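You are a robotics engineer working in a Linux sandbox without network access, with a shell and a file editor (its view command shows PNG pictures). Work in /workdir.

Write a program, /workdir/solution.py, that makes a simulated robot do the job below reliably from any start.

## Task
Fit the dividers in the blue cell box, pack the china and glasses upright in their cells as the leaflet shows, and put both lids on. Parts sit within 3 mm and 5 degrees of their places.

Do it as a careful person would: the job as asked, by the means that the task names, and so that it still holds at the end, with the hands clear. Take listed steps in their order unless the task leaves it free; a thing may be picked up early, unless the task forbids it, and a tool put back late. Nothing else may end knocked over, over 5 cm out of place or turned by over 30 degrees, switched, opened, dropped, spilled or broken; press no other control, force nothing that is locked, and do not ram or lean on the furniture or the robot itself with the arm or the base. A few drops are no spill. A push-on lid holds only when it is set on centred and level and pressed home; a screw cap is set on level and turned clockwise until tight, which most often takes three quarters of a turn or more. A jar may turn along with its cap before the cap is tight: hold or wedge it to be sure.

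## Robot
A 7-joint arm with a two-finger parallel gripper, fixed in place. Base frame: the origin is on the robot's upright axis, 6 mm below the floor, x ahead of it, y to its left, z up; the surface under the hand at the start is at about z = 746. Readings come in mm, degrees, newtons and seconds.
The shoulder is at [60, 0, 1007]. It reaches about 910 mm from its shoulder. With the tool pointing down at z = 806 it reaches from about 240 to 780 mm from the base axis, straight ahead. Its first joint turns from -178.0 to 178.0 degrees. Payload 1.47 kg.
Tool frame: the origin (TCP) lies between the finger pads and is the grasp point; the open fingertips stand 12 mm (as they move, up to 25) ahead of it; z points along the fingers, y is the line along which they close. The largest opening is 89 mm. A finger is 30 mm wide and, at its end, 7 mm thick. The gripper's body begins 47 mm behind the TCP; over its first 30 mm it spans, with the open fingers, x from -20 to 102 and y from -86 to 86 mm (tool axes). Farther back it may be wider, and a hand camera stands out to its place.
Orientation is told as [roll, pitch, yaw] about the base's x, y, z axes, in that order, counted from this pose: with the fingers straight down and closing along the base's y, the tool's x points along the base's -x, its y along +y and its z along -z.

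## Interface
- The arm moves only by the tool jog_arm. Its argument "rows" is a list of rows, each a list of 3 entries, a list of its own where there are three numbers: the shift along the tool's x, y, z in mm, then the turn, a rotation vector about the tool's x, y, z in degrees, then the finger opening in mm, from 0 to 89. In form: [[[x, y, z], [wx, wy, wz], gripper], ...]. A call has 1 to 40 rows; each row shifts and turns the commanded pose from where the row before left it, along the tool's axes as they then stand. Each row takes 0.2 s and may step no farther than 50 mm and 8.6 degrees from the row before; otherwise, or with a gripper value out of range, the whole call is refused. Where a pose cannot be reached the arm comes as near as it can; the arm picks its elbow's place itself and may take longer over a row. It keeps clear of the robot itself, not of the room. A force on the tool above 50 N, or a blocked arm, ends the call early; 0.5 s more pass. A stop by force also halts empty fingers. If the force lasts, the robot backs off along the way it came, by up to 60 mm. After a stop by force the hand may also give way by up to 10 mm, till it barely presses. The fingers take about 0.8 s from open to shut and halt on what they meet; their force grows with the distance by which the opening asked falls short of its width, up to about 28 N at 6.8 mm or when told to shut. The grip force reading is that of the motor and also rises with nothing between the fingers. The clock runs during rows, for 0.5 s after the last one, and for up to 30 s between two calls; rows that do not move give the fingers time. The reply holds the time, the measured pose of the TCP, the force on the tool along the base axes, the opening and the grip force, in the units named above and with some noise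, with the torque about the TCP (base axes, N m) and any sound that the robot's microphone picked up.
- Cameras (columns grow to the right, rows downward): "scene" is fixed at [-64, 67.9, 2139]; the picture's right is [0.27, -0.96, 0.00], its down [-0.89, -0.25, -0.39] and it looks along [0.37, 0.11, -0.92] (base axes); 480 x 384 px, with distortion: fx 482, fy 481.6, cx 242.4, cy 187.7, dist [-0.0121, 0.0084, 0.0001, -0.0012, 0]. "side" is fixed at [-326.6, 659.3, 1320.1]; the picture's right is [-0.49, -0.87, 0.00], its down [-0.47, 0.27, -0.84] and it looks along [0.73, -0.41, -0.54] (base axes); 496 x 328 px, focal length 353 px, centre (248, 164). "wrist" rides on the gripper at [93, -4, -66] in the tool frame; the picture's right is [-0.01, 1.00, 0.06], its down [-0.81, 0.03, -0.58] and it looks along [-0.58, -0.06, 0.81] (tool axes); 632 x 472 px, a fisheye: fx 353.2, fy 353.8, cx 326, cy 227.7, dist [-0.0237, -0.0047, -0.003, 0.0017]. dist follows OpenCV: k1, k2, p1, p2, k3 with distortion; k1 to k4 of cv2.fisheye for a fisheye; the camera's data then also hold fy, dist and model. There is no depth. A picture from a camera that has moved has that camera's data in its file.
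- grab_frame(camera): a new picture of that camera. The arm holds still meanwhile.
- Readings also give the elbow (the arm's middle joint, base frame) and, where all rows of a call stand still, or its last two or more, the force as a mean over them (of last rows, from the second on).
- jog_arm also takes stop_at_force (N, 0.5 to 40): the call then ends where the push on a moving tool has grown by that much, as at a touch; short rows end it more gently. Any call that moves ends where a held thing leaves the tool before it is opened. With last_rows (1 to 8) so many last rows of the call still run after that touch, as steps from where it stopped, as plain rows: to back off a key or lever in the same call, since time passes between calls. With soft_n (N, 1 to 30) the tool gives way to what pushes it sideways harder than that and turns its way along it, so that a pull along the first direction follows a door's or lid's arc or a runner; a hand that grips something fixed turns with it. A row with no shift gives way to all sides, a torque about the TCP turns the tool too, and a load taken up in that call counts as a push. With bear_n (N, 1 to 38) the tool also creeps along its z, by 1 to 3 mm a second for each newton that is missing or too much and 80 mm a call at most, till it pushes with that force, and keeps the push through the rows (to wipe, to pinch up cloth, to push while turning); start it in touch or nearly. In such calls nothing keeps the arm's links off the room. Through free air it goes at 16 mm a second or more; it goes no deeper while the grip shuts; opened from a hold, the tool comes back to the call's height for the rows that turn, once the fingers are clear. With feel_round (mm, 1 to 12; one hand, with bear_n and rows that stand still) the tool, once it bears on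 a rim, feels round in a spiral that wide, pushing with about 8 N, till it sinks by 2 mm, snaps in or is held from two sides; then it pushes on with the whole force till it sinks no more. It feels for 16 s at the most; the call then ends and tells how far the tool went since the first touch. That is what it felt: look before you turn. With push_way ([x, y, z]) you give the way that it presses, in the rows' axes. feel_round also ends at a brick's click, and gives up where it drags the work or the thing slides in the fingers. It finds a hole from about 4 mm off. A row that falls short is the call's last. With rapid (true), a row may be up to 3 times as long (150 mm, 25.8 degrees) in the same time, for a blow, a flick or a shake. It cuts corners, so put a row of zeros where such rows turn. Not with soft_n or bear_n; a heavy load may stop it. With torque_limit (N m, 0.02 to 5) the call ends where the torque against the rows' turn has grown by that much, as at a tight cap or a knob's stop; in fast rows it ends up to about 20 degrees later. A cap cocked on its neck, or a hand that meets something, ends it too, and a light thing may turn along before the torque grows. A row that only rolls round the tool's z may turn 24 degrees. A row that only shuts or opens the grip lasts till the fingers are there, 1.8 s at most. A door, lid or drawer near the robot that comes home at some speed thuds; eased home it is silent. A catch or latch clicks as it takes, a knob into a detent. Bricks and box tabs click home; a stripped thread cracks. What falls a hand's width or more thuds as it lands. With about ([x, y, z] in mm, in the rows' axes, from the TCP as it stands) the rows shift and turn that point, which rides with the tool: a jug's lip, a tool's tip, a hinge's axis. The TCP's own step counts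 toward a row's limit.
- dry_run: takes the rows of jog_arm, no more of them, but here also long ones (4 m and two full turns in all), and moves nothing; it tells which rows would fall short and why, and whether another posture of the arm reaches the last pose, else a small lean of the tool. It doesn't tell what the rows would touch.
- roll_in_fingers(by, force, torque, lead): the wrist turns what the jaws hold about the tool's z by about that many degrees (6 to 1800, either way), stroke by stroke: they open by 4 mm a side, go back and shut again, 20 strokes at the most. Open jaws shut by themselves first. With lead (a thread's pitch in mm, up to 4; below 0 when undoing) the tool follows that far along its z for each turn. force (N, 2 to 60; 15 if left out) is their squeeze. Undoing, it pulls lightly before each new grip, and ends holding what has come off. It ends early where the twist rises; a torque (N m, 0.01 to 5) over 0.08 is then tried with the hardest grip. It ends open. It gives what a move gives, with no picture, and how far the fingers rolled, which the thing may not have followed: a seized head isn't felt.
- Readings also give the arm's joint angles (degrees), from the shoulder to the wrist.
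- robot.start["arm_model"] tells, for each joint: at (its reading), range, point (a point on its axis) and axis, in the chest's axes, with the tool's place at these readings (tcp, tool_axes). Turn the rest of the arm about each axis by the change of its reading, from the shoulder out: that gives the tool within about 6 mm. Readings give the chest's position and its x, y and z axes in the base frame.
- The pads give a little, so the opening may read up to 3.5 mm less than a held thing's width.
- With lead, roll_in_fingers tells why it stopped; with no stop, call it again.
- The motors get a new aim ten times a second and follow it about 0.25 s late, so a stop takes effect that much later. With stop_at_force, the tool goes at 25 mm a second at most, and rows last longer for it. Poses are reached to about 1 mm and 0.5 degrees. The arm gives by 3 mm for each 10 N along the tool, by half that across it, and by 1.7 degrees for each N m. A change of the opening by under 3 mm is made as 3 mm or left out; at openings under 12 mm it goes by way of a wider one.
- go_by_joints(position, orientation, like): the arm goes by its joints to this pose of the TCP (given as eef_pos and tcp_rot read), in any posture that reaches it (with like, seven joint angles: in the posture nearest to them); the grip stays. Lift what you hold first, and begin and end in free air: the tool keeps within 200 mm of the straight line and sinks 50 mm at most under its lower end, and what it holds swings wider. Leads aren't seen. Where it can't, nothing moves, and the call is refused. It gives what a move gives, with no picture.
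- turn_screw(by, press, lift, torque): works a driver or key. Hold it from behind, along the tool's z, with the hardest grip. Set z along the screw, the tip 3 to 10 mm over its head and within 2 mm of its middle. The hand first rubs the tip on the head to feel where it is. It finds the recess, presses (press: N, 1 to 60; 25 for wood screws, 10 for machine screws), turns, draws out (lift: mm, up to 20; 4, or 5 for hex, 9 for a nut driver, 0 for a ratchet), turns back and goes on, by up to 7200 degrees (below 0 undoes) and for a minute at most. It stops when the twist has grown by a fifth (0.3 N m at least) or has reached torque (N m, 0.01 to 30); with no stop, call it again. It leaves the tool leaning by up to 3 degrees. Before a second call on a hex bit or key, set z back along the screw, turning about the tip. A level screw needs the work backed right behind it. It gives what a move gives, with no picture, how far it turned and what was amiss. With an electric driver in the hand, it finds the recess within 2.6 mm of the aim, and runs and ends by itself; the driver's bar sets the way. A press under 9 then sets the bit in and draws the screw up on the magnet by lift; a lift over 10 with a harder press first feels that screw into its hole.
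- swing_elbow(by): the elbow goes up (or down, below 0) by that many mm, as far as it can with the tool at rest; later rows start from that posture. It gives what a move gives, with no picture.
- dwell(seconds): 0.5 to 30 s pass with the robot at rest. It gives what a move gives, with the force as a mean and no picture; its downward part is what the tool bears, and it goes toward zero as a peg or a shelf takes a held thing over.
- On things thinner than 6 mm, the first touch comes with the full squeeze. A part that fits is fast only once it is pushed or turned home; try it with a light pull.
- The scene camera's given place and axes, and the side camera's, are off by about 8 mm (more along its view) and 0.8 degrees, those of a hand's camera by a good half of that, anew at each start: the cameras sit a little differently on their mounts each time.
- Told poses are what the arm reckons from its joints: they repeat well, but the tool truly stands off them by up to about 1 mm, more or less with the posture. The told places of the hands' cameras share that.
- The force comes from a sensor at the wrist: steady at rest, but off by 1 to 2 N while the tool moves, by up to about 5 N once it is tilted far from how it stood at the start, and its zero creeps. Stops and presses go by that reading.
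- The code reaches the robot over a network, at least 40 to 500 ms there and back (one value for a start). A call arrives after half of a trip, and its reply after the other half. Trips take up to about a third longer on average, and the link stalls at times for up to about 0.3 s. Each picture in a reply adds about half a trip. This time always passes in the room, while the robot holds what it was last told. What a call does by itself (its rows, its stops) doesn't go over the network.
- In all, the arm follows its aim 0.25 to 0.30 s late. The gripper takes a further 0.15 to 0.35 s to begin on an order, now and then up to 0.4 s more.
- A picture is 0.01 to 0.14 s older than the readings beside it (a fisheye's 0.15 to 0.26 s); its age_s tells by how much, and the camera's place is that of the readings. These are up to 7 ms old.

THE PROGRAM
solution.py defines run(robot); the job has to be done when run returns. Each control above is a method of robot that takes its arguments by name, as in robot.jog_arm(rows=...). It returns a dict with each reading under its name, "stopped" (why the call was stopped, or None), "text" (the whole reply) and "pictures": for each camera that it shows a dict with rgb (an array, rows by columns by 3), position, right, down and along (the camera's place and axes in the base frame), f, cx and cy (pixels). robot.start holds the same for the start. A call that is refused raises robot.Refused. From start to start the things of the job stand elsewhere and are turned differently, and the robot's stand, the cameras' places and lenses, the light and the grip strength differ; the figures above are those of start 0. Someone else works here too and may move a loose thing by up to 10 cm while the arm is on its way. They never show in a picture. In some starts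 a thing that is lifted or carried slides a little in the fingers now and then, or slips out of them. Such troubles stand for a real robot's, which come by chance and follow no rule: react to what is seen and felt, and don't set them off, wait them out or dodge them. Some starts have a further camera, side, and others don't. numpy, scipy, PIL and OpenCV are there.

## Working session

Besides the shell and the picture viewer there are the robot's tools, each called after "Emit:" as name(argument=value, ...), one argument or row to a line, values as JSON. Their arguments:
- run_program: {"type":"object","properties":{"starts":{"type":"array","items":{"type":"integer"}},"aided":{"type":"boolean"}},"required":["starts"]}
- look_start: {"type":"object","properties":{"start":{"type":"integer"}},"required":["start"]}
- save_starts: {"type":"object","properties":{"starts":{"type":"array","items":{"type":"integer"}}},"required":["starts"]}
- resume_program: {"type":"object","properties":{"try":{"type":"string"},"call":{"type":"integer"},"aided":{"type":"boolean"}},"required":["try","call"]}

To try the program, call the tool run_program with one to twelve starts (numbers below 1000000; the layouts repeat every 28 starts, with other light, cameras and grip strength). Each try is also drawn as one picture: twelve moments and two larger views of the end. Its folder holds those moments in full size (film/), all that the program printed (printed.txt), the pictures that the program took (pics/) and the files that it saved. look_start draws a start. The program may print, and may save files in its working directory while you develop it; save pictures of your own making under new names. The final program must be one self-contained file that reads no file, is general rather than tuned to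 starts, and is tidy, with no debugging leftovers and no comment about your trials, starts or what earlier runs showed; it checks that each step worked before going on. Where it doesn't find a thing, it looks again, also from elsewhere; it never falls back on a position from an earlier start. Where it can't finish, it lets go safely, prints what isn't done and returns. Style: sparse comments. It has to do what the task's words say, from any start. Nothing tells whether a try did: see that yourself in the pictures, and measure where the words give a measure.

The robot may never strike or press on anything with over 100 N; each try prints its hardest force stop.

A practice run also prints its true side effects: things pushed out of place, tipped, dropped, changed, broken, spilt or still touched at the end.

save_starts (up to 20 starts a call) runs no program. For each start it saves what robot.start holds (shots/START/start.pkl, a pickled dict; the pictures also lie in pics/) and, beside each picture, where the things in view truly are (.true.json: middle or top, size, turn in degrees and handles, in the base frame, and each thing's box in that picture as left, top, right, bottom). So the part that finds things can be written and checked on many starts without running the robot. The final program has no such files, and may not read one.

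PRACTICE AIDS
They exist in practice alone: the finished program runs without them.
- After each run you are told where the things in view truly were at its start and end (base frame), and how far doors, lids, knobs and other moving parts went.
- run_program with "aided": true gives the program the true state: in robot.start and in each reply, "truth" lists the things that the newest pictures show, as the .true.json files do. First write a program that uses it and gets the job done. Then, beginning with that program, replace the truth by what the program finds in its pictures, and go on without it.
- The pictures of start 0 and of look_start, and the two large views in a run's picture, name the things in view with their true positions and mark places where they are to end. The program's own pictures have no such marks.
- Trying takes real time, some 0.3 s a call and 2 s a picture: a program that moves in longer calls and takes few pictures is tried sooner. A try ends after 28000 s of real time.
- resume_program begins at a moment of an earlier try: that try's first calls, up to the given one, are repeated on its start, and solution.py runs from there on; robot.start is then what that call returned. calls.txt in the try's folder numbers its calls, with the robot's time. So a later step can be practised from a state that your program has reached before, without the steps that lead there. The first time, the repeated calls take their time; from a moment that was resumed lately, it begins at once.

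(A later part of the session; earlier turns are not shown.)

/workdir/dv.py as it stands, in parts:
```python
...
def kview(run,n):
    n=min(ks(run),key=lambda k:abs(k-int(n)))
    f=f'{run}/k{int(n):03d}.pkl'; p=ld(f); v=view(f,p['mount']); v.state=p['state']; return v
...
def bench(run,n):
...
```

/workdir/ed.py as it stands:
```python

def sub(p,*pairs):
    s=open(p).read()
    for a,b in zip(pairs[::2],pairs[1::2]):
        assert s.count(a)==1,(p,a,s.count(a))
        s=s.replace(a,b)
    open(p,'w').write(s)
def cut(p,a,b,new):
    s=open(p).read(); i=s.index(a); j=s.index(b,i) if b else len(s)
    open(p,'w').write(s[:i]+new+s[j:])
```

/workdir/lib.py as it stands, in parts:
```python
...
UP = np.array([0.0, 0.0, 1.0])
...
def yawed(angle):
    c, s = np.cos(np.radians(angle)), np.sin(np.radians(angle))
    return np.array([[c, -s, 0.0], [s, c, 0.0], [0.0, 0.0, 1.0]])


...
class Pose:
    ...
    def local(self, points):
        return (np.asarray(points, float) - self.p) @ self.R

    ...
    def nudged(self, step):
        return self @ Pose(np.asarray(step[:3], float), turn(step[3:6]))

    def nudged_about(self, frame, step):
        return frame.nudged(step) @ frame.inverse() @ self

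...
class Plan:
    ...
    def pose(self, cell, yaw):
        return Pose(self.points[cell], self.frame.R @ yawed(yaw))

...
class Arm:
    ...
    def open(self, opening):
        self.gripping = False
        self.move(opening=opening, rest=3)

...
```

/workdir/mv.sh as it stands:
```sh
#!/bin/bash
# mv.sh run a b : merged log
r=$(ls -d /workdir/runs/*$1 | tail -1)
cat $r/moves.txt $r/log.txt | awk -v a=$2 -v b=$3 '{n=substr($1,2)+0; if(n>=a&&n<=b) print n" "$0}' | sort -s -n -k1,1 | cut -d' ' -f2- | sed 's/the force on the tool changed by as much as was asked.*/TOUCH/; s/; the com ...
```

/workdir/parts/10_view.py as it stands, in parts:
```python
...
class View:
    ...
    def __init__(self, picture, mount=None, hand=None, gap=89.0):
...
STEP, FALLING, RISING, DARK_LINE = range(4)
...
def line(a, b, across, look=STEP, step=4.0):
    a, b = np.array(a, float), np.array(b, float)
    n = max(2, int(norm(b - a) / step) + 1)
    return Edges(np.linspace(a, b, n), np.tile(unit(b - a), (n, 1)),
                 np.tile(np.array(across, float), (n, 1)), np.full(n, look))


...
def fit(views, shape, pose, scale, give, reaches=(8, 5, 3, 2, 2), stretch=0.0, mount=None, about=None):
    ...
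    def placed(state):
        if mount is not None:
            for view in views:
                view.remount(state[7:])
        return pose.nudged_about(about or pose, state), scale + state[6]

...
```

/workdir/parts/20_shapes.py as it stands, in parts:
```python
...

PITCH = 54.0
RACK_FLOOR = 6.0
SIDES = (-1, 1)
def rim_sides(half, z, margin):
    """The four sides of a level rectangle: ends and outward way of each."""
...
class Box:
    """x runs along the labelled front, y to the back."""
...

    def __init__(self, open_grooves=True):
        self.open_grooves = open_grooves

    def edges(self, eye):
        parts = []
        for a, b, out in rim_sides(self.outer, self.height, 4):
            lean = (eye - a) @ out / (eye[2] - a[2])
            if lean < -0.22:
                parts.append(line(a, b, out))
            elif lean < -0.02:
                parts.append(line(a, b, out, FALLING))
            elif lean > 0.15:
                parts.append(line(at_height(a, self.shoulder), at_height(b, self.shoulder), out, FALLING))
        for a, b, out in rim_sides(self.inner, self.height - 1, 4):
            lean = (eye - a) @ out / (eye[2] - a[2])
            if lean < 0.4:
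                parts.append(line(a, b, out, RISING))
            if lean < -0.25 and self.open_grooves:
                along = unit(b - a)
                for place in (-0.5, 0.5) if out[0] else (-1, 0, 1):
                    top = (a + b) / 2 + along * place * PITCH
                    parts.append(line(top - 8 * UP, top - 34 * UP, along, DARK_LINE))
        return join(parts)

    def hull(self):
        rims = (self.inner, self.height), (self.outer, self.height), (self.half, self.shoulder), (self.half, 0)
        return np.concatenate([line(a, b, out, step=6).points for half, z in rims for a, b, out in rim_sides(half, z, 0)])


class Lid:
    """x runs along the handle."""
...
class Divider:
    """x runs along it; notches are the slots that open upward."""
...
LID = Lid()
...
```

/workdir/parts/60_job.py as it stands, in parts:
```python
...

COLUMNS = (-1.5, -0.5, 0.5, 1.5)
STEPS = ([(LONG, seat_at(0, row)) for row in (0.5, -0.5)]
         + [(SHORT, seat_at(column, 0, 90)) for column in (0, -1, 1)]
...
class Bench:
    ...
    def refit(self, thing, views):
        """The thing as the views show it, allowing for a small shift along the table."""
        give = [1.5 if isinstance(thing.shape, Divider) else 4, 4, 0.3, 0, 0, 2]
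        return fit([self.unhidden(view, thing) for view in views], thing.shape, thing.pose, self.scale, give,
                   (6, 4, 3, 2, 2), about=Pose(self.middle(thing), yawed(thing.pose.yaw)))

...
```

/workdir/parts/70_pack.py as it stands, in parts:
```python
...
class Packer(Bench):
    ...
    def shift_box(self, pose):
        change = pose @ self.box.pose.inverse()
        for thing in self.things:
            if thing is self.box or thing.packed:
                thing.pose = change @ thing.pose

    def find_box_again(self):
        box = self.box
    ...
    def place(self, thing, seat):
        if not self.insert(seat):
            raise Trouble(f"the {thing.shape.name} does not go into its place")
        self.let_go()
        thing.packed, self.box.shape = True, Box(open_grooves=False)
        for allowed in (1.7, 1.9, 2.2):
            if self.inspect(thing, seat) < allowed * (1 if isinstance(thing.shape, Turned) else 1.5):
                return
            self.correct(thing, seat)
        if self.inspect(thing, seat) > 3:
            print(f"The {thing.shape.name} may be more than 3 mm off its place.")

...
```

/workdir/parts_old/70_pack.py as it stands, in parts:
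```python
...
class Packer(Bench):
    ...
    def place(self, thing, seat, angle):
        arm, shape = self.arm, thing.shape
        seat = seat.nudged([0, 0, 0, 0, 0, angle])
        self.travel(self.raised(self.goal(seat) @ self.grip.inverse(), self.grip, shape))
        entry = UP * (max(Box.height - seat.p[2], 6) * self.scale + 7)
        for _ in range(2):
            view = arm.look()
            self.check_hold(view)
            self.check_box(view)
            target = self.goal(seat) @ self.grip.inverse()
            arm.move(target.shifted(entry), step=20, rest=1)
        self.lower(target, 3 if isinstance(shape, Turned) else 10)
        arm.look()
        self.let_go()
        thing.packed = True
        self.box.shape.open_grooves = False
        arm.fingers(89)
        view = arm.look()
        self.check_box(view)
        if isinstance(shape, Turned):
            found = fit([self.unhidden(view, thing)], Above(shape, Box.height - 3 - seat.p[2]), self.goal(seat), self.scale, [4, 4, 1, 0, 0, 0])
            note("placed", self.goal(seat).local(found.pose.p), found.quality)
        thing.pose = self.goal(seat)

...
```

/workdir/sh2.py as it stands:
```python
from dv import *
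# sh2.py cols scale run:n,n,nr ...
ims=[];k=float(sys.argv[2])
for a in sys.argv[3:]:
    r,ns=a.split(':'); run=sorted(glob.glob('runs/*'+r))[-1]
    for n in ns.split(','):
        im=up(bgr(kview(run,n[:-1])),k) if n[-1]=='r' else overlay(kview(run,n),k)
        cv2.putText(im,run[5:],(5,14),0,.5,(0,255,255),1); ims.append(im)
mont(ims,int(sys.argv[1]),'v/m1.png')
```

Emit:
run_program(
  starts=[29,33],
)

```text
start 29: the program ran to its end; ended at 947 s after 581 calls; force stops 0; side effects: none; picture: runs/013_start29/film.png
truly, at the start (base frame, mm): long divider middle [624.0, 155.0, 760.0], turned 154.0 degrees; long divider middle [602.0, 109.0, 760.0], turned 154.0 degrees; short divider middle [613.0, 132.0, 760.0], turned 154.0 degrees; short divider middle [591.0, 86.0, 760.0], turned 154.0 degrees; short divider middle [580.0, 64.0, 760.0], turned 154.0 degrees; cordial glass middle [-40.0, 478.0, 770.0], turned -102.0 degrees; cordial glass middle [194.0, 573.0, 770.0], turned -117.0 degrees; cordial glass middle [553.0, 415.0, 770.0], turned -40.0 degrees; cordial glass middle [216.0, 308.0, 770.0], turned 33.0 degrees; egg cup middle [332.0, 587.0, 763.0], turned 31.0 degrees; egg cup middle [-18.0, 660.0, 763.0], turned -15.0 degrees; egg cup middle [431.0, 480.0, 763.0], turned 58.0 degrees; egg cup middle [262.0, 434.0, 763.0], turned 166.0 degrees; salt shaker middle [85.0, 462.0, 768.0], turned -123.0 degrees; pepper shaker middle [145.0, 675.0, 768.0], turned 169.0 degrees; posy vase middle [124.0, 366.0, 770.0], turned 13.0 degrees
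truly, at the end (base frame, mm): long divider middle [444.0, 352.0, 759.0], turned -29.0 degrees; long divider middle [417.0, 305.0, 759.0], turned 151.0 degrees; short divider middle [430.0, 329.0, 759.0], turned -119.0 degrees; short divider middle [478.0, 302.0, 759.0], turned -119.0 degrees; short divider middle [383.0, 356.0, 759.0], turned 61.0 degrees; cordial glass middle [386.0, 417.0, 775.0], turned -155.0 degrees; cordial glass middle [481.0, 363.0, 775.0], turned 160.0 degrees; cordial glass middle [530.0, 337.0, 775.0], turned -78.0 degrees; cordial glass middle [433.0, 390.0, 775.0], turned -35.0 degrees; egg cup middle [332.0, 587.0, 763.0], turned 31.0 degrees; egg cup middle [-18.0, 660.0, 763.0], turned -15.0 degrees; egg cup middle [431.0, 480.0, 763.0], turned 58.0 degrees; egg cup middle [262.0, 434.0, 763.0], turned 166.0 degrees; salt shaker middle [85.0, 462.0, 768.0], turned -123.0 degrees; pepper shaker middle [145.0, 675.0, 768.0], turned 169.0 degrees; posy vase middle [124.0, 366.0, 770.0], turned 13.0 degrees
Stopped: the arm does not get to its place
Not packed: glass, egg cup, egg cup, egg cup, egg cup, salt shaker, pepper shaker, vase, pot, pot lid, box lid
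#20 WARN straighten [27.8 26.3 -31.6 67.9 33.4 96.6 -109.5]
#40 WARN straighten [2.3 6.1 68.3 120.1 -43.3 70.0 118.1]
#106 SLID long divider [-4.6 -0.1 2.2] [-0.0 -4.3 0.3] 0.77 0.90
#116 WARN high long divider 18.39
#119 SLID long divider [2.4 -0.2 -1.4] [0.0 3.4 0.3] 0.43 0.65
#124 WARN high long divider 24.86
#127 SLID long divider [3.3 -0.0 -1.6] [0.0 2.7 -0.1] 0.60 0.75
#131 WARN high long divider 31.14
#134 SLID long divider [1.6 0.1 -0.9] [0.0 1.8 -0.2] 0.76 0.83
#179 WARN straighten [12.1 14.0 30.9 119.7 -9.5 48.6 -12.0]
#201 SLID short divider [-0.3 0.9 0.5] [-0.0 -1.3 -1.3] 0.77 0.89
#240 SLID short divider [1.8 0.1 0.8] [-0.0 -1.1 0.1] 0.82 0.91
#245 SLID short divider [-1.4 0.1 1.0] [0.0 -1.4 0.1] 0.89 0.96
#278 SLID glass [-1.2 0.2 0.3] [-0.3 -0.3 -0.0] 0.72 0.79
#300 SLID glass [0.1 0.2 -0.8] [-0.2 -0.3 0.0] 0.79 0.88
#334 SLID glass [-0.2 -0.2 -0.2] [0.4 -0.3 -0.0] 0.67 0.75
#373 SLID glass [-0.6 0.6 0.0] [-0.3 -0.4 0.0] 0.73 0.79
#385 WARN correct glass [-0.8 0.8 -0.0]
#388 GONE glass [528.1 337.3 813.2]
#452 WARN straighten [103.3 -30.1 -42.6 138.7 -21.6 66.2 -104.2]
#472 WARN straighten [46.4 25.0 -47.0 94.1 19.5 69.5 123.7]
#489 WARN straighten [-9.4 -58.6 32.5 165.4 11.3 59.0 57.0]
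#497 WARN straighten [30.0 58.0 42.1 57.2 -52.6 49.7 34.1]
#511 WARN straighten [43.8 -71.0 41.4 162.2 18.9 85.4 93.5]
#537 WARN straighten [33.1 37.2 -66.8 90.6 35.1 75.9 -78.8]
#548 WARN straighten [48.8 59.6 35.4 50.8 -45.2 50.0 29.5]
#559 WARN straighten [151.2 -67.4 -113.7 46.2 -59.7 70.0 5.9]
#567 WARN straighten [-51.0 38.9 45.2 102.5 32.3 8.9 -72.6]
#572 WARN straighten [40.7 -60.1 44.1 150.0 37.5 83.2 26.2]
#575 WARN travel
#576 WARN travel
#576 WARN straighten [171.7 -43.2 -41.8 143.4 -42.3 74.1 93.0]
#579 WARN travel

start 33: the program ran to its end; ended at 921 s after 561 calls; force stops 0; side effects: none; picture: runs/013_start33/film.png
truly, at the start (base frame, mm): long divider middle [552.0, 151.0, 759.0], turned 138.0 degrees; long divider middle [518.0, 114.0, 759.0], turned 138.0 degrees; short divider middle [535.0, 132.0, 759.0], turned 138.0 degrees; short divider middle [502.0, 95.0, 759.0], turned 138.0 degrees; short divider middle [459.0, 69.0, 753.0], turned 126.0 degrees; cordial glass middle [181.0, 448.0, 769.0], turned -58.0 degrees; cordial glass middle [113.0, 511.0, 769.0], turned 163.0 degrees; cordial glass middle [70.0, 634.0, 769.0], turned 20.0 degrees; cordial glass middle [160.0, 383.0, 769.0], turned 157.0 degrees; egg cup middle [269.0, 552.0, 763.0], turned 8.0 degrees; egg cup middle [32.0, 760.0, 763.0], turned 93.0 degrees; egg cup middle [301.0, 267.0, 763.0], turned -116.0 degrees; egg cup middle [303.0, 602.0, 763.0], turned -53.0 degrees; salt shaker middle [-83.0, 617.0, 767.0], turned -17.0 degrees; pepper shaker middle [-21.0, 533.0, 767.0], turned 38.0 degrees; posy vase middle [218.0, 710.0, 770.0], turned -104.0 degrees
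truly, at the end (base frame, mm): long divider middle [404.0, 422.0, 758.0], turned -51.0 degrees; long divider middle [362.0, 388.0, 758.0], turned -51.0 degrees; short divider middle [349.0, 447.0, 758.0], turned -141.0 degrees; short divider middle [418.0, 363.0, 758.0], turned -141.0 degrees; short divider middle [383.0, 405.0, 758.0], turned -141.0 degrees; cordial glass middle [407.0, 460.0, 774.0], turned -24.0 degrees; cordial glass middle [476.0, 376.0, 774.0], turned 61.0 degrees; cordial glass middle [442.0, 418.0, 774.0], turned 39.0 degrees; cordial glass middle [374.0, 501.0, 774.0], turned 131.0 degrees; egg cup middle [334.0, 476.0, 767.0], turned -21.0 degrees; egg cup middle [32.0, 760.0, 763.0], turned 93.0 degrees; egg cup middle [301.0, 267.0, 763.0], turned -116.0 degrees; egg cup middle [303.0, 602.0, 763.0], turned -53.0 degrees; salt shaker middle [-83.0, 617.0, 767.0], turned -17.0 degrees; pepper shaker middle [-21.0, 533.0, 767.0], turned 38.0 degrees; posy vase middle [218.0, 710.0, 770.0], turned -104.0 degrees
Stopped: the arm does not get to its place
Not packed: egg cup, egg cup, egg cup, egg cup, salt shaker, pepper shaker, vase, pot, pot lid, box lid
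#23 WARN straighten [9.1 27.4 -36.7 68.0 35.5 97.5 -111.5]
#40 WARN straighten [35.1 9.5 43.1 115.5 -44.3 70.0 117.9]
#76 SLID long divider [-1.0 -0.0 2.1] [-0.0 -2.2 0.0] 0.43 0.86
#82 WARN high long divider 4.30
#85 SLID long divider [-0.7 -0.2 0.6] [-0.0 -1.0 -0.0] 0.76 0.90
#91 WARN high long divider 3.36
#94 SLID long divider [-0.5 0.3 0.7] [0.0 -0.7 -0.0] 0.80 0.92
#101 WARN straighten [1.2 30.9 54.2 108.5 -25.8 54.3 -63.3]
#125 SLID long divider [0.2 0.5 -0.4] [0.0 0.1 -0.2] 0.84 0.90
#163 SLID short divider [-0.8 0.5 1.3] [-0.0 -1.8 0.1] 0.84 0.92
#192 SLID short divider [-0.3 0.3 1.2] [0.0 -1.6 -0.0] 0.77 0.88
#223 SLID short divider [0.3 -0.6 -0.8] [0.0 1.2 -0.0] 0.83 0.89
#226 SLID short divider [-0.6 0.5 1.5] [-0.0 -2.1 0.1] 0.71 0.89
#254 SLID glass [0.6 -0.6 -0.5] [0.5 0.0 0.0] 0.79 0.87
#301 WARN straighten [9.7 13.4 33.8 119.6 15.9 40.2 -72.0]
#333 WARN straighten [3.7 20.5 33.8 109.4 10.7 51.0 -88.4]
#376 SLID egg cup [1.1 0.1 -0.9] [-0.0 0.4 0.0] 0.82 0.95
#393 WARN correct egg cup [-1.2 -3.4 -0.0]
#412 WARN correct egg cup [-0.6 -1.8 0.0]
#429 WARN correct egg cup [-1.4 -1.4 0.0]
#448 GONE egg cup [292.3 423.7 879.3]
#457 WARN straighten [27.6 20.6 43.6 98.3 -15.1 66.9 -24.4]
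#495 WARN straighten [96.8 -28.2 -42.6 137.9 -20.5 65.1 -123.5]
#518 WARN straighten [39.2 52.2 -32.4 50.7 32.4 75.6 -46.0]
#535 WARN straighten [44.1 -6.5 -37.6 125.6 2.6 67.5 -141.4]
#552 WARN straighten [61.6 -70.4 -43.7 161.7 -20.6 84.7 -93.1]
#555 WARN travel
#556 WARN travel
#556 WARN straighten [101.4 -50.9 9.6 159.0 -18.3 80.2 111.3]
#559 WARN travel
```

```bash
cd /workdir && ./mv.sh 013_start29 92 142 170; grep -h placed runs/013_start*/log.txt
```

```text
#92 t=149.7 [440.5,360.6,957.1] [0.1,-0.2,-124.8] F=[0,-0.1,-0.3] T=[0.01,0.01,0.0] gap=88.7 gf=0.0 q=[29,11,16,105,-4,64,-9.0]  
#93 box [0.0 -0.7 -0.1] 0.15 0.92 1.00
#93 placed long divider [0.8 -0.3 0.4] [0.8 0.3 -0.4] [-0.0 0.1 0.0] 0.85
#93 grip long divider 54.40 [552.5 11.4 787.6 143.3 0.0 0.0 -0.0]
#94 t=153.1 [601.7,108.6,863.4] [-0.3,0.3,154.5] F=[0.2,-0.1,-0.3] T=[0.02,0.04,-0.01] gap=88.7 gf=0.1 q=[15,22,-4,106,2,52,35.0]  
#95 t=153.9 [601.5,109,863.4] [-0.1,-0.2,154.6] F=[0.1,-0.2,-0.4] T=[0.04,0.01,0.0] gap=88.7 gf=0.0 q=[15,22,-4,106,2,52,35.0]  
#96 sight long divider [601.0 109.4 738.6] [-0.5 0.3 0.0] 0.07 0.89 1.00
#97 t=155.6 [600.9,109.5,863.9] [0.4,-0.1,154.6] F=[0.1,-0.2,-0.3] T=[0.01,0.02,0.0] gap=16.8 gf=0.0 q=[16,22,-4,106,2,53,36.0]  
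#98 t=159.4 [600.8,110,787.0] [-0.2,0.2,154.6] F=[0.2,-0.1,-0.2] T=[0.01,0.03,0.0] gap=16.8 gf=0.0 q=[15,29,-4,109,3,42,35.0]  
#99 sight long divider [600.8 109.3 738.6] [-0.3 -0.1 -0.0] 0.17 0.78 0.55
#100 t=160.4 [600.4,108.9,787.3] [-0.1,-0.3,155.1] F=[0.1,0,-0.2] T=[0.01,0.02,0.0] gap=16.8 gf=0.0 q=[15,29,-4,109,3,42,34.0]  
#101 t=161.4 [600.2,109,787.3] [-0.2,0.2,155.1] F=[0.2,-0.3,-0.2] T=[0.05,0.02,0.0] gap=16.8 gf=0.0 q=[15,29,-4,109,3,42,34.0]  
#102 t=162.4 [600.8,109.2,787.4] [-0.2,0.2,155.1] F=[-0.1,-0.2,-0.2] T=[0.03,-0.02,0.0] gap=16.8 gf=0.1 q=[15,29,-4,109,3,42,34.0]  
#103 t=164.2 [601.4,109.6,787.6] [0.1,0,154.8] F=[0.1,-0.3,-0.5] T=[0.01,0.01,0.0] gap=4.1 gf=21.0 q=[15,30,-4,108,3,42,35.0]  
#104 closed 4.10 4.02 [-0.3 -0.1 49.0] [0.0 0.0 49.0] [0.1 -0.3 -0.5]
#105 t=169.1 [601,109.7,888.3] [0.1,0,154.8] F=[0.1,-0.2,-0.6] T=[0.03,0.02,0.0] gap=4.1 gf=21.0 q=[15,20,-4,104,2,56,36.0]  
#106 hold [0.4 -0.3 -0.0] 0.77 [-4.6 -0.1 2.2] [-0.0 -4.3 0.3] 0.90 4.10
#106 SLID long divider [-4.6 -0.1 2.2] [-0.0 -4.3 0.3] 0.77 0.90
#107 t=169.9 [601.7,109.4,898.6] [0.1,0,154.8] F=[0,-0.3,-0.5] T=[0.05,0,0.0] gap=4.1 gf=20.5 q=[15,20,-4,103,2,57,36.0]  
#108 t=172.5 [415.9,306.4,891.1] [0.4,4.2,150.3] F=[0,-0.4,-0.6] T=[0.06,0.01,0.01] gap=4.1 gf=21.6 q=[36,5,6,125,-6,50,76.0]  
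#109 t=173.3 [416.7,305.9,891.0] [0.3,4.2,150.2] F=[0.1,-0.2,-0.6] T=[0.03,0.02,0.01] gap=4.1 gf=21.5 q=[36,5,6,125,-6,50,76.0]  
#110 hold [-0.1 -0.3 -0.0] 0.88 [0.5 -0.3 -0.8] [0.0 0.4 0.1] 0.86 4.10
#110 box [-0.4 0.4 -0.3] -0.05 0.93 0.82
#111 t=174.6 [416.6,306,891.0] [0.3,4.2,150.3] F=[0.1,-0.2,-0.6] T=[0.03,0.01,0.01] gap=4.1 gf=21.1 q=[36,5,6,125,-6,50,76.0]  
#112 t=175.4 [415.4,306.4,891.1] [-0.3,4.5,150.2] F=[0.3,-0.3,-0.5] T=[0.05,0.03,0.0] gap=4.1 gf=20.7 q=[36,4,6,126,-6,49,76.0]  
#113 t=178.3 [417.1,305.5,836.2] [-0.1,4.4,150.2] F=[0,-0.3,-0.3] T=[0.05,0,0.01] gap=4.1 gf=21.0 q=[36,10,6,128,-8,40,78.0]  
#114 hold [-0.1 0.1 -0.0] 0.86 [1.3 0.0 -1.0] [0.0 1.0 -0.0] 0.90 4.10
#114 box [0.1 -0.0 0.1] 0.04 0.95 0.62
#115 t=179.4 [416.3,306.3,836.6] [0.5,4.1,150.3] F=[0.1,-0.4,-0.6] T=[0.05,0.01,0.01] gap=4.1 gf=20.5 q=[36,10,6,128,-8,41,78.0]  
#116 t=183.7 [416.3,306.3,807.2] [-0.1,4.4,150.3] F=[-0.3,-0.6,0.5] T=[-0.02,-0.11,-0.03] gap=4.1 gf=20.8 q=[36,14,6,129,-9,36,79.0] row 18: TOUCH
#116 lowered 6 [-0.0 0.4 18.4] [-0.3 -0.6 0.5] True
#116 WARN high long divider 18.39
#117 t=185.8 [416.8,306,837.0] [0.2,4.2,150.3] F=[0,-0.3,-0.7] T=[0.04,-0.01,0.01] gap=4.1 gf=20.6 q=[36,10,6,128,-8,41,78.0]  
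#118 t=186.8 [416.8,305.5,836.9] [0.2,4.2,150.3] F=[0,-0.3,-0.6] T=[0.04,-0.01,0.01] gap=4.1 gf=21.0 q=[36,10,6,128,-8,41,78.0]  
#119 hold [0.0 -0.3 -0.0] 0.43 [2.4 -0.2 -1.4] [0.0 3.4 0.3] 0.65 4.10
#119 SLID long divider [2.4 -0.2 -1.4] [0.0 3.4 0.3] 0.43 0.65
#119 box [1.3 -0.5 -0.1] 0.32 0.94 0.63
#120 t=187.9 [417.7,304.1,834.5] [0.4,0.9,151.3] F=[0.1,-0.2,-0.5] T=[0.03,0.01,0.01] gap=4.1 gf=21.0 q=[34,11,7,127,-4,42,72.0]  
#121 t=188.9 [418.6,303.7,834.5] [-0.1,0.8,150.7] F=[0,-0.4,-0.6] T=[0.06,0,0.0] gap=4.1 gf=21.1 q=[34,11,7,127,-3,41,72.0]  
#122 t=189.9 [417.4,304.1,834.5] [-0.1,0.8,150.7] F=[-0.1,-0.2,-0.7] T=[0.03,-0.02,0.0] gap=4.1 gf=20.6 q=[34,11,7,128,-3,41,72.0]  
#123 t=190.8 [418,305,834.4] [0.4,0.9,151.3] F=[-0.2,-0.2,-0.6] T=[0.04,-0.04,0.0] gap=4.1 gf=21.0 q=[34,11,7,127,-4,42,72.0]  
#124 t=194.4 [418.1,304.4,811.9] [0.4,1.3,151.2] F=[0.1,-0.2,-0.9] T=[0.04,0.01,0.0] gap=4.1 gf=21.0 q=[34,14,7,128,-5,38,73.0] row 15: TOUCH
#124 lowered 6 [0.3 0.1 24.9] [0.1 -0.2 -0.9] True
#124 WARN high long divider 24.86
#125 t=196.1 [418.2,303.9,834.8] [0.5,0.8,151.2] F=[0.2,-0.4,-0.7] T=[0.05,0.03,0.0] gap=4.1 gf=20.6 q=[34,11,7,127,-4,42,72.0]  
#126 t=197.1 [418.3,304.2,835.1] [0,0.7,150.7] F=[0.1,-0.2,-0.6] T=[0.03,0.02,0.0] gap=4.1 gf=21.3 q=[34,11,7,127,-3,42,72.0]  
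#127 hold [0.1 0.0 0.0] 0.60 [3.3 -0.0 -1.6] [0.0 2.7 -0.1] 0.75 4.10
#127 SLID long divider [3.3 -0.0 -1.6] [0.0 2.7 -0.1] 0.60 0.75
#127 box [-0.4 -0.1 0.1] 0.03 0.96 0.63
#128 t=198.2 [416.2,305.1,833.8] [0,-1.9,150.8] F=[0.2,-0.3,-0.8] T=[0.04,0.03,0.01] gap=4.1 gf=21.2 q=[32,11,8,127,0,43,69.0]  
#129 t=199.2 [415.8,303.8,833.8] [0.1,-1.9,150.8] F=[0.3,0,-0.7] T=[0.01,0.05,-0.01] gap=4.1 gf=21.6 q=[32,11,8,127,0,43,69.0]  
#130 t=200.2 [416,303.9,832.6] [0.1,-1.9,150.8] F=[0.2,-0.2,-0.7] T=[0.04,0.02,0.0] gap=4.1 gf=20.7 q=[32,11,8,127,0,42,69.0]  
#131 t=202.9 [416.6,304.1,816.6] [0,-1.6,150.8] F=[0.5,-0.1,-0.6] T=[0.02,0.07,0.01] gap=4.1 gf=21.1 q=[33,13,7,128,-0,40,69.0] row 11: TOUCH
#131 lowered 6 [0.6 0.0 31.1] [0.5 -0.1 -0.6] True
#131 WARN high long divider 31.14
#132 t=204.5 [416.5,303.4,833.5] [0,-1.6,150.7] F=[0.2,-0.1,-0.7] T=[0.01,0.03,-0.01] gap=4.1 gf=21.4 q=[33,11,7,127,0,42,69.0]  
#133 t=205.5 [416.6,305,833.6] [0.1,-2,151.2] F=[0.3,-0.2,-0.6] T=[0.04,0.05,0.0] gap=4.1 gf=20.3 q=[32,12,8,126,0,43,68.0]  
#134 hold [0.0 -0.0 -0.0] 0.76 [1.6 0.1 -0.9] [0.0 1.8 -0.2] 0.83 4.10
#134 SLID long divider [1.6 0.1 -0.9] [0.0 1.8 -0.2] 0.76 0.83
#134 box [0.5 -0.5 -0.2] -0.16 0.83 0.65
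#135 t=206.6 [416.7,305.5,832.2] [0.2,-3.7,150.7] F=[0.2,-0.2,-0.6] T=[0.04,0.04,0.0] gap=4.1 gf=21.0 q=[32,12,8,126,2,44,67.0]  
#136 t=207.6 [416.7,305.5,832.3] [0.2,-3.6,150.8] F=[0.3,-0.3,-0.8] T=[0.05,0.05,0.0] gap=4.1 gf=20.7 q=[32,12,8,126,2,44,67.0]  
#137 t=208.5 [417.6,305.4,831.9] [0.2,-3.6,150.2] F=[0.3,-0.2,-0.7] T=[0.05,0.04,0.0] gap=4.1 gf=21.0 q=[32,12,8,126,2,44,67.0]  
#138 t=209.5 [417.1,305,831.9] [0.2,-3.6,150.3] F=[0.3,-0.2,-0.6] T=[0.05,0.04,0.0] gap=4.1 gf=20.5 q=[32,12,8,126,2,44,67.0]  
#139 t=214.8 [417.1,304.9,793.4] [0.1,-3.8,150.3] F=[0.2,-0.1,-0.6] T=[0.01,0.04,-0.01] gap=4.1 gf=20.6 q=[32,17,8,127,2,38,67.0] row 24: TOUCH
#139 lowered 6 [0.0 -0.4 9.0] [0.2 -0.1 -0.6] True
#140 t=218.7 [417.7,305,786.1] [0.2,-3.6,150.6] F=[0.3,-0.1,0.1] T=[0.07,0.05,-0.03] gap=4.1 gf=21.2 q=[32,18,8,127,2,37,67.0] row 17: TOUCH
#140 lowered 16.00 [0.6 -0.3 1.7] [0.3 -0.1 0.1] True
#141 t=220.2 [416.8,304.9,786.2] [0.2,-3.6,150.6] F=[0.3,-0,-0.2] T=[0.02,0.05,0.0] gap=13.9 gf=0.1 q=[32,18,8,127,2,37,67.0]  
#142 t=221.8 [416.8,304.8,811.0] [0.2,-3.6,150.6] F=[0.2,-0.1,-0.5] T=[0.01,0.03,-0.01] gap=13.9 gf=0.0 q=[32,15,8,127,2,40,67.0]  
#93 placed long divider [0.8 -0.3 0.4] [0.8 0.3 -0.4] [-0.0 0.1 0.0] 0.85
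#149 placed long divider [0.1 -0.3 1.1] [0.0 0.3 -1.1] [-0.0 -0.1 0.0] 0.87
#187 placed short divider [-0.9 -0.8 -1.0] [-0.8 -0.9 1.0] [0.0 -0.2 0.1] 0.85
#223 placed short divider [-0.1 -0.4 1.2] [-0.4 -0.1 -1.2] [-0.0 0.1 0.3] 0.80
#260 placed short divider [0.2 -0.4 0.2] [-0.4 0.2 -0.2] [-0.0 0.0 0.1] 0.80
#289 placed glass [0.1 1.3 0.0] [1.3 -0.2 -0.0] [0.0 0.0 -0.0] 0.97
#317 placed glass [0.0 0.2 0.1] [0.1 -0.2 -0.1] [0.0 0.0 0.0] 0.97
#352 placed glass [0.4 0.1 0.1] [0.4 0.0 -0.1] [0.0 0.0 -0.0] 0.95
#385 placed glass [-1.1 0.0 -0.0] [-1.0 -0.6 0.0] [0.0 0.0 -0.0] 0.59
#109 placed long divider [-0.5 0.6 0.5] [0.5 0.6 -0.4] [0.0 0.1 -0.1] 0.83
#144 placed long divider [0.3 0.2 0.5] [-0.3 0.2 -0.5] [-0.0 0.1 -0.2] 0.85
#178 placed short divider [-0.3 1.1 0.0] [1.1 -0.3 0.0] [0.0 0.2 -0.0] 0.83
#212 placed short divider [-0.0 -0.7 0.1] [-0.7 -0.0 -0.1] [-0.0 0.1 0.1] 0.84
#243 placed short divider [-0.5 -0.9 -0.7] [-0.9 -0.5 0.7] [0.0 0.0 -0.0] 0.83
#273 placed glass [0.8 -0.2 0.1] [-0.3 0.8 -0.1] [0.0 0.0 0.0] 0.95
#301 placed glass [-0.2 -0.5 0.1] [0.0 -0.6 -0.1] [0.0 0.0 -0.0] 0.93
#333 placed glass [-0.2 -0.5 0.1] [-0.0 -0.6 -0.1] [0.0 0.0 0.0] 0.93
#365 placed glass [0.0 0.7 0.0] [0.4 -0.5 -0.0] [0.0 0.0 0.0] 0.73
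#393 placed egg cup [2.9 -2.0 -0.0] [-2.3 2.8 0.0] [0.0 0.0 0.0] 0.37
#412 placed egg cup [1.5 -1.0 0.0] [-1.2 1.5 0.0] [0.0 0.0 0.0] 0.36
#429 placed egg cup [0.9 -1.6 0.0] [-1.7 0.8 0.0] [0.0 0.0 0.0] 0.39
#448 placed egg cup [0.3 0.5 -0.0] [0.4 0.4 0.0] [0.0 0.0 0.0] 0.33
```

```bash
cd /workdir && ./mv.sh 013_start33 66 100 150 | grep -v " t=" ; ./mv.sh 013_start33 366 394 150;  ./mv.sh 013_start29 380 389 150; python3 sh2.py 3 1 013_start33:76,76r,393r,448 013_start29:106r,385
```

```text
#67 closed 4.00 4.02 [0.8 0.1 49.5] [0.0 0.0 48.9] [0.2 -0.2 0.1]
#69 hold [0.2 -0.1 -0.0] 0.90 [-0.1 -0.1 -1.1] [0.0 -0.8 0.1] 0.92 4.00
#72 hold [0.1 0.5 -0.0] 0.87 [0.2 0.6 0.1] [0.0 0.2 -0.1] 0.90 4.00
#72 box [-0.0 0.1 -0.2] -0.02 0.93 0.89
#76 hold [-0.0 0.2 0.0] 0.43 [-1.0 -0.0 2.1] [-0.0 -2.2 0.0] 0.86 4.00
#76 SLID long divider [-1.0 -0.0 2.1] [-0.0 -2.2 0.0] 0.43 0.86
#76 box [0.3 -0.0 -0.1] 0.04 0.90 0.80
#81 lowered 6 [0.1 0.4 4.6] [0.3 -0.4 1.2] True
#82 lowered 16.00 [-0.0 0.3 4.3] [-0.1 -0.3 0.1] True
#82 WARN high long divider 4.30
#85 hold [0.7 -0.2 -0.0] 0.76 [-0.7 -0.2 0.6] [-0.0 -1.0 -0.0] 0.90 4.00
#85 SLID long divider [-0.7 -0.2 0.6] [-0.0 -1.0 -0.0] 0.76 0.90
#85 box [0.5 -0.1 0.2] 0.03 0.91 0.80
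#90 lowered 6 [-0.6 1.2 3.4] [-0.1 -0.3 0.7] True
#91 lowered 16.00 [-0.1 0.5 3.4] [-0.3 -0.3 2.5] True
#91 WARN high long divider 3.36
#94 hold [-0.5 0.2 0.0] 0.80 [-0.5 0.3 0.7] [0.0 -0.7 -0.0] 0.92 4.00
#94 SLID long divider [-0.5 0.3 0.7] [0.0 -0.7 -0.0] 0.80 0.92
#94 box [-0.1 0.2 0.2] 0.07 0.88 0.80
#97 lowered 6 [-0.4 1.0 2.9] [0.4 -0.3 1.4] True
#98 lowered 16.00 [-0.4 1.1 2.5] [0.8 -0.5 0.3] True
#366 t=604.4 [269.2,553.9,864.1] [-0.1,0,-110.8] F=[0,-0.4,-0.5] T=[0.07,-0.01,0.01] gap=88.8 gf=0.2 q=[49,31,24,94,-15,57,9.0]  
#367 t=605.2 [269.5,553.5,863.9] [-0.1,0,-110.9] F=[-0.1,-0.4,-0.5] T=[0.06,-0.02,0.01] gap=88.8 gf=0.1 q=[49,31,24,94,-15,57,9.0]  
#368 sight egg cup [269.6 552.2 732.0] [0.1 -1.3 0.1] 0.00 0.85 0.98
#369 t=607.0 [269.8,552.1,863.2] [-0.1,0,-110.9] F=[0.2,-0.4,-0.1] T=[0.05,0.02,0.01] gap=54.1 gf=0.0 q=[49,31,24,95,-15,57,9.0]  
#370 t=610.2 [269.6,552.5,801.9] [-0.1,0,-110.9] F=[-0.3,-0.3,-0.3] T=[0.05,-0.04,0.01] gap=54.1 gf=0.0 q=[50,36,22,97,-17,50,11.0]  
#371 sight egg cup [269.3 551.5 732.2] [-0.3 -0.7 0.2] 0.01 0.88 0.89
#372 t=611.3 [269.2,551.4,803.3] [-0.1,0,-110.3] F=[-0.5,-0.4,-0.4] T=[0.07,-0.07,0.0] gap=54.1 gf=0.0 q=[50,36,23,98,-17,50,10.0]  
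#373 t=612.9 [269.2,551.4,803.3] [-0.1,0,-110.3] F=[-0.5,-0.4,-0.3] T=[0.09,-0.07,0.01] gap=38.3 gf=27.5 q=[50,36,23,98,-17,50,10.0]  
#374 closed 38.30 40.96 [0.5 0.1 71.1] [0.0 0.0 70.7] [-0.5 -0.4 -0.3]
#375 t=618.1 [269.6,551.1,910.6] [-0.1,0,-110.3] F=[-0.1,-0.4,-1.0] T=[0.05,-0.02,0.0] gap=38.3 gf=27.0 q=[49,28,25,92,-13,63,8.0]  
#376 hold [-0.4 0.1 -0.0] 0.82 [1.1 0.1 -0.9] [-0.0 0.4 0.0] 0.95 38.30
#376 SLID egg cup [1.1 0.1 -0.9] [-0.0 0.4 0.0] 0.82 0.95
#377 t=620.1 [331.9,465.3,908.9] [-0.2,-0.6,-135.2] F=[-0.3,-0.4,-0.5] T=[0.05,-0.04,0.01] gap=38.3 gf=27.3 q=[41,18,20,106,-7,59,20.0]  
#378 t=620.9 [331.8,465.5,909.0] [-0.1,0,-135.2] F=[0.1,-0.4,-0.5] T=[0.05,0.02,0.0] gap=38.3 gf=27.6 q=[41,17,20,106,-7,58,20.0]  
#379 hold [-0.2 0.0 0.0] 0.89 [-0.2 -0.1 -0.0] [0.2 -0.1 -0.0] 0.89 38.30
#379 box [1.6 0.8 -0.1] -0.20 0.65 0.73
#380 t=622.3 [334.2,467.8,908.6] [-0.2,-0.6,-135.7] F=[-0.2,-0.4,-0.8] T=[0.05,-0.03,0.0] gap=38.3 gf=27.5 q=[41,18,20,105,-7,59,20.0]  
#381 t=623.1 [334.2,467.6,908.7] [-0.1,-0.6,-135.7] F=[-0.3,-0.4,-0.9] T=[0.06,-0.05,0.0] gap=38.3 gf=27.9 q=[41,18,20,105,-7,59,20.0]  
#382 t=626.1 [333.9,466.8,855.3] [-0.1,-0.2,-135.7] F=[0.1,-0.5,-0.7] T=[0.07,0.01,0.0] gap=38.3 gf=27.3 q=[42,22,20,109,-9,51,22.0]  
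#383 hold [0.1 -0.2 -0.0] 0.90 [0.3 -0.3 -0.1] [0.2 0.0 -0.0] 0.90 38.30
#383 box [1.0 0.1 -0.0] 1.09 0.48 0.60
#384 t=627.3 [334,466.9,855.4] [-0.1,-0.2,-135.2] F=[0,-0.6,-0.6] T=[0.09,0.01,0.0] gap=38.3 gf=27.4 q=[42,22,20,109,-9,51,21.0]  
#385 t=630.5 [333.7,466.5,810.2] [-0.1,-0.2,-135.2] F=[-0.2,-0.6,-0.8] T=[0.1,-0.04,0.01] gap=38.3 gf=27.6 q=[42,26,18,111,-11,45,22.0]  
#386 t=631.5 [334.4,467,810.3] [-0.1,-0.7,-135.7] F=[0.1,-0.3,-0.4] T=[0.04,0.03,0.0] gap=38.3 gf=27.4 q=[42,27,18,110,-11,46,23.0]  
#387 t=633.2 [334.4,467.2,808.1] [-0.1,-0.7,-135.7] F=[-0.3,-0.3,0.2] T=[0.04,-0.02,0.01] gap=38.3 gf=27.3 q=[43,27,18,110,-11,45,23.0] row 6: TOUCH
#387 lowered 3 [0.2 0.2 1.4] [-0.3 -0.3 0.2] True
#388 t=634.9 [334.4,467.2,808.1] [-0.1,-0.7,-135.7] F=[-0.1,-0.3,-0.1] T=[0.04,-0.02,0.01] gap=45.9 gf=0.0 q=[43,27,18,110,-11,45,23.0]  
#389 t=636.5 [333.8,467,833.5] [-0.2,-0.7,-135.7] F=[-0.2,-0.3,-0.1] T=[0.04,-0.04,0.0] gap=45.9 gf=0.1 q=[42,24,19,109,-10,49,22.0]  
#390 t=637.6 [333.5,466.5,863.4] [-0.1,-0.8,-135.6] F=[0.2,-0.6,-0.1] T=[0.08,0.03,0.0] gap=45.9 gf=0.0 q=[42,22,20,108,-9,53,21.0]  
#391 t=640.0 [293.3,418.1,879.8] [0.3,20.2,-130.2] F=[0,-0.6,-0.3] T=[0.1,-0.02,0.03] gap=88.8 gf=0.0 q=[40,-1,21,142,-11,20,21.0]  
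#392 t=640.8 [294.2,419,880.6] [0.3,20.2,-130.2] F=[-0.1,-0.5,-0.5] T=[0.09,-0.03,0.02] gap=88.8 gf=0.0 q=[40,-1,21,141,-11,20,21.0]  
#393 box [-2.1 -0.3 -0.5] 1.54 0.63 0.79
#393 placed egg cup [2.9 -2.0 -0.0] [-2.3 2.8 0.0] [0.0 0.0 0.0] 0.37
#393 WARN correct egg cup [-1.2 -3.4 -0.0]
#394 t=644.0 [332.5,469.4,862.8] [-0.3,-0.6,-133.8] F=[0.1,-0.6,0.0] T=[0.08,0,-0.01] gap=48.8 gf=0.0 q=[41,22,21,108,-9,52,20.0]  
#380 t=583.2 [528,336.9,818.7] [-0.2,0.1,-178.0] F=[-0.2,-0.6,-0.4] T=[0.07,-0.04,0.02] gap=43.5 gf=0.0 q=[28,30,8,102,-6,48,37.0]  
#381 t=584.8 [528.1,336.9,843.7] [-0.2,0.1,-178.0] F=[-0.3,-0.5,-0.5] T=[0.07,-0.06,0.02] gap=43.5 gf=0.1 q=[28,28,9,101,-5,52,37.0]  
#382 t=585.8 [527.4,336.5,864.3] [-0.2,0.1,-178.0] F=[-0.1,-0.5,-0.5] T=[0.06,-0.02,0.01] gap=43.5 gf=0.3 q=[28,26,9,100,-5,54,37.0]  
#383 t=588.2 [469.1,328,896.0] [-0.2,19.9,-174.0] F=[-0.8,-0.7,-0.5] T=[0.1,-0.15,0.05] gap=88.7 gf=0.1 q=[35,6,6,128,-23,32,53.0]  
#384 t=588.9 [469.2,328.1,895.8] [-0.2,19.9,-174.1] F=[-0.7,-0.7,-0.4] T=[0.1,-0.12,0.05] gap=88.7 gf=0.2 q=[35,6,6,127,-23,32,53.0]  
#385 box [0.5 -0.2 0.0] 0.37 0.66 0.52
#385 placed glass [-1.1 0.0 -0.0] [-1.0 -0.6 0.0] [0.0 0.0 -0.0] 0.59
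#385 WARN correct glass [-0.8 0.8 -0.0]
#386 t=591.6 [528.3,339.1,859.5] [-0.5,-0.1,-177.6] F=[-0.3,-0.4,-0.3] T=[0.06,-0.04,0.02] gap=43.5 gf=0.2 q=[28,27,9,99,-4,54,36.0]  
#387 t=592.4 [528.3,339.1,859.3] [-0.5,-0.1,-177.6] F=[-0.3,-0.4,-0.3] T=[0.06,-0.05,0.02] gap=43.5 gf=0.1 q=[28,27,9,99,-4,54,36.0]  
#388 t=595.5 [528.1,337.3,813.2] [-0.4,-0.1,-177.1] F=[-0.2,-0.7,-0.3] T=[0.1,-0.02,0.03] gap=43.5 gf=0.1 q=[28,31,8,102,-5,48,36.0]  
#388 GONE glass [528.1 337.3 813.2]
#389 t=596.7 [527.7,337.2,864.0] [-0.5,-0.1,-177.1] F=[-0.3,-0.5,-0.7] T=[0.06,-0.05,0.02] gap=43.5 gf=0.0 q=[28,26,9,99,-4,54,36.0]  
```

View /workdir/v/m1.png

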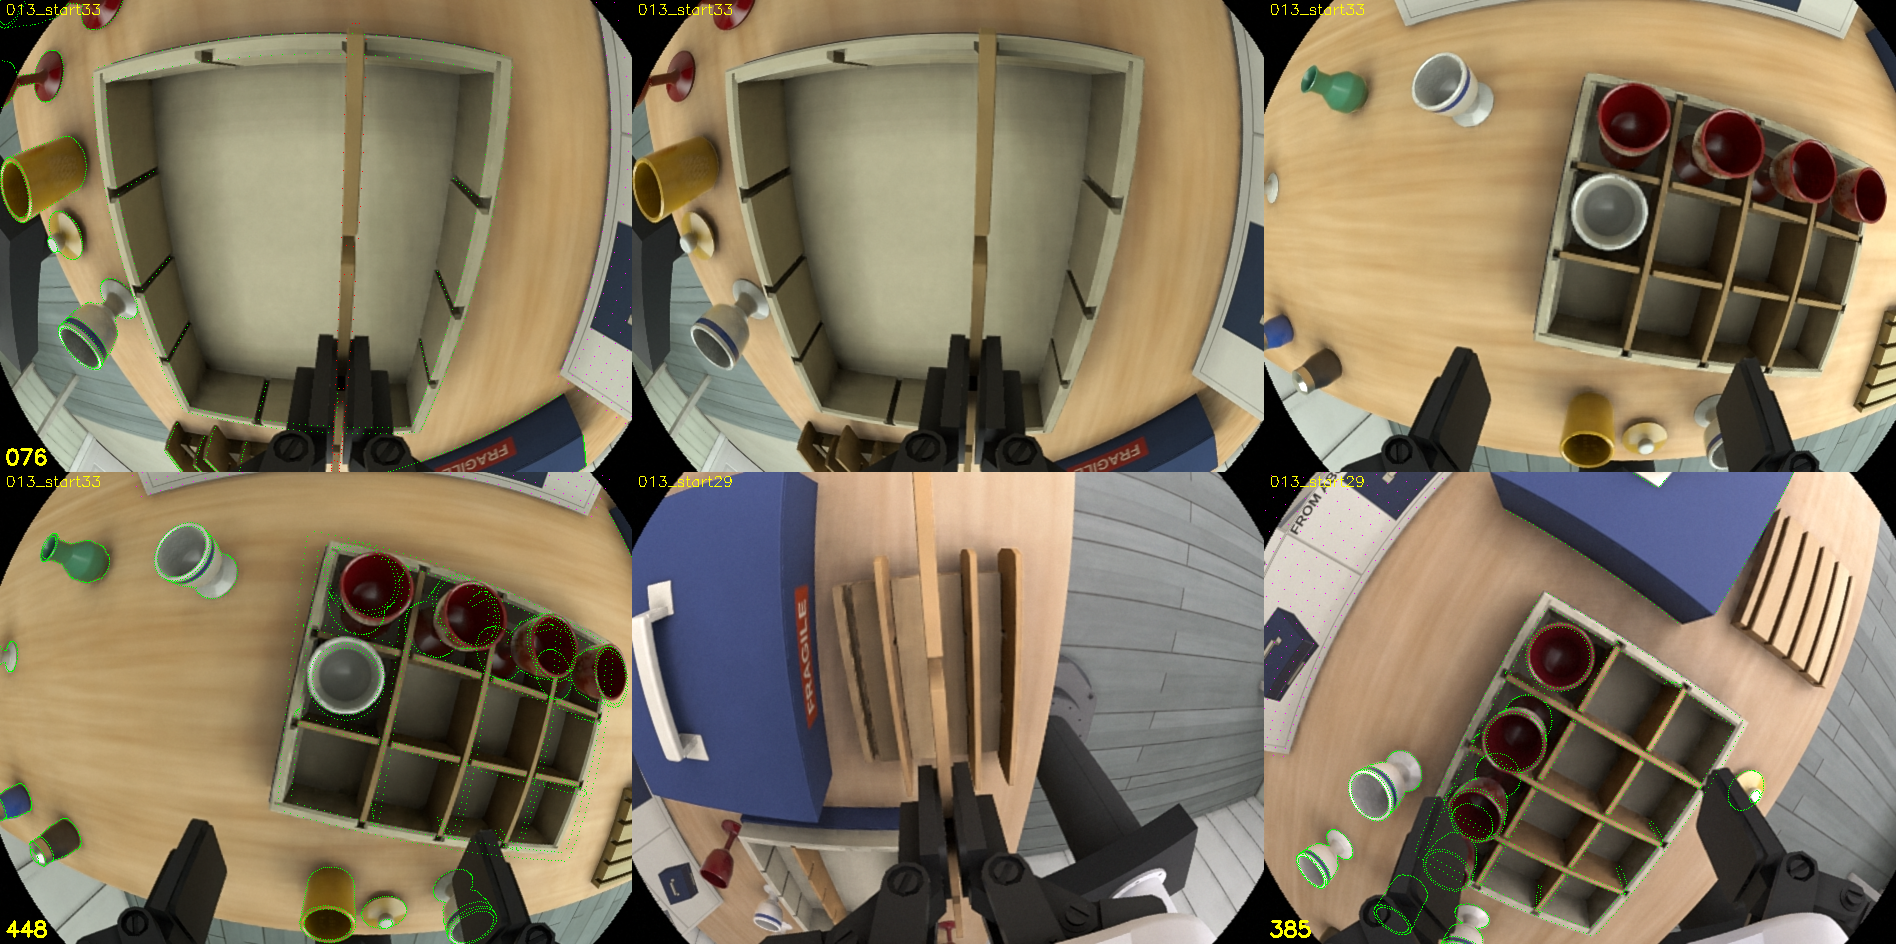

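```bash
cd /workdir && python3 - <<'E'
from ed import *
sub('parts/10_view.py','return pose.nudged_about(about or pose, state), scale + state[6]','return pose.nudged_about(about, state) if about else pose.nudged(state), scale + state[6]')
sub('parts/70_pack.py','''        for thing in self.things:
            if thing is self.box or thing.packed:
                thing.pose = change @ thing.pose
''','''        for thing in self.things:
            if thing.packed:
                thing.pose = change @ thing.pose
        self.box.pose = pose
''')
sub('parts/20_shapes.py','''    def __init__(self, open_grooves=True):
        self.open_grooves = open_grooves
''','''    def __init__(self, dividers=0):
        self.dividers = dividers
''','if lean < -0.25 and self.open_grooves:','if lean < -0.25 and not self.dividers:',
'''                    parts.append(line(top - 8 * UP, top - 34 * UP, along, DARK_LINE))
''','''                    parts.append(line(top - 8 * UP, top - 34 * UP, along, DARK_LINE))
        if self.dividers == 5:
            for column, row in itertools.product(COLUMNS, (-1, 0, 1)):
                middle = np.array([column, row, 0]) * PITCH
                for a, b, out in rim_sides((25, 25), self.floor + Divider.height, 5):
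                    if np.all(np.abs(middle + out * PITCH)[:2] < (100, 70)):
                        lean = (eye - middle - a) @ out / (eye[2] - a[2])
                        parts.append(line(middle + a, middle + b, out, RISING if lean < -0.2 else STEP))
''','PITCH = 54.0\n','PITCH, COLUMNS = 54.0, (-1.5, -0.5, 0.5, 1.5)\n')
sub('parts/60_job.py','COLUMNS = (-1.5, -0.5, 0.5, 1.5)\n','')
sub('parts/70_pack.py','''        thing.packed, self.box.shape = True, Box(open_grooves=False)
''','''        thing.packed = True
        self.box.shape = Box(sum(other.packed and isinstance(other.shape, Divider) for other in self.things))
''')
E
./build.sh; cat > t27.py <<'E'
from dv import *
for n in (150,250,300,333,365,393): R=kview('runs/013_start33',n).state['things'][0][2]; print(n,'%.1e'%np.abs(R.T@R-np.eye(3)).max(),end='; ')
print()
for run,lo,hi in (('runs/012_start28',170,520),('runs/013_start33',243,450),('runs/013_start29',260,386),('runs/012_start31',170,520)):
    N=[int(l.split()[0][1:]) for l in open(run+'/log.txt') if l.split()[1]=='box']; N=[n for n in N if lo<=n<=hi]
    ref=bench(run,N[0]).box.pose; ref=Pose(ref.p,yawed(ref.yaw)); out=[]
    for n in N:
        b=bench(run,n); v=kview(run,n); row=[]
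        if b.held and b.held.shape is LID: continue
        for d in (4,5):
            b.box.shape=Box(d); b.box.pose=ref
            f=b.refit(b.box,[v]); row+=[*ref.local(f.pose.p)[:2],f.pose.yaw-ref.yaw,f.quality,f.seen]
        out.append(row)
    out=np.array(out); print(run,len(out)); print(' mean',out.mean(0)); print(' sd  ',out.std(0)); print(' min ',out.min(0))
E
python3 t27.py
```

```text
150 1.6e-12; 250 3.1e-08; 300 7.6e-06; 333 2.1e-04; 365 5.6e-03; 393 5.1e-02; 
runs/012_start28 40
 mean [-0.06  0.32  0.01  0.86  0.58 -0.01 -0.03 -0.02  0.84  0.59]
 sd   [0.25 0.26 0.04 0.14 0.13 0.24 0.37 0.06 0.13 0.13]
 min  [-0.76 -0.08 -0.08  0.    0.32 -0.7  -1.38 -0.17  0.03  0.33]
runs/013_start33 19
 mean [-0.11  0.58 -0.08  0.85  0.72 -0.09  0.68 -0.07  0.88  0.71]
 sd   [0.63 0.42 0.22 0.08 0.14 0.64 0.4  0.22 0.1  0.18]
 min  [-2.56 -0.   -0.77  0.64  0.47 -2.61  0.08 -0.76  0.6   0.36]
runs/013_start29 13
 mean [ 0.58 -0.5  -0.1   0.9   0.71  0.6  -0.51 -0.14  0.92  0.7 ]
 sd   [0.18 0.18 0.02 0.03 0.16 0.18 0.15 0.03 0.02 0.2 ]
 min  [ 0.29 -0.83 -0.15  0.84  0.44  0.28 -0.76 -0.21  0.86  0.31]
runs/012_start31 39
 mean [-0.25 -0.06 -0.06  0.85  0.58 -0.35 -0.16 -0.08  0.8   0.57]
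 sd   [0.39 0.16 0.05 0.06 0.14 0.39 0.17 0.05 0.06 0.14]
 min  [-1.08 -0.53 -0.15  0.69  0.29 -1.14 -0.51 -0.2   0.67  0.29]
```

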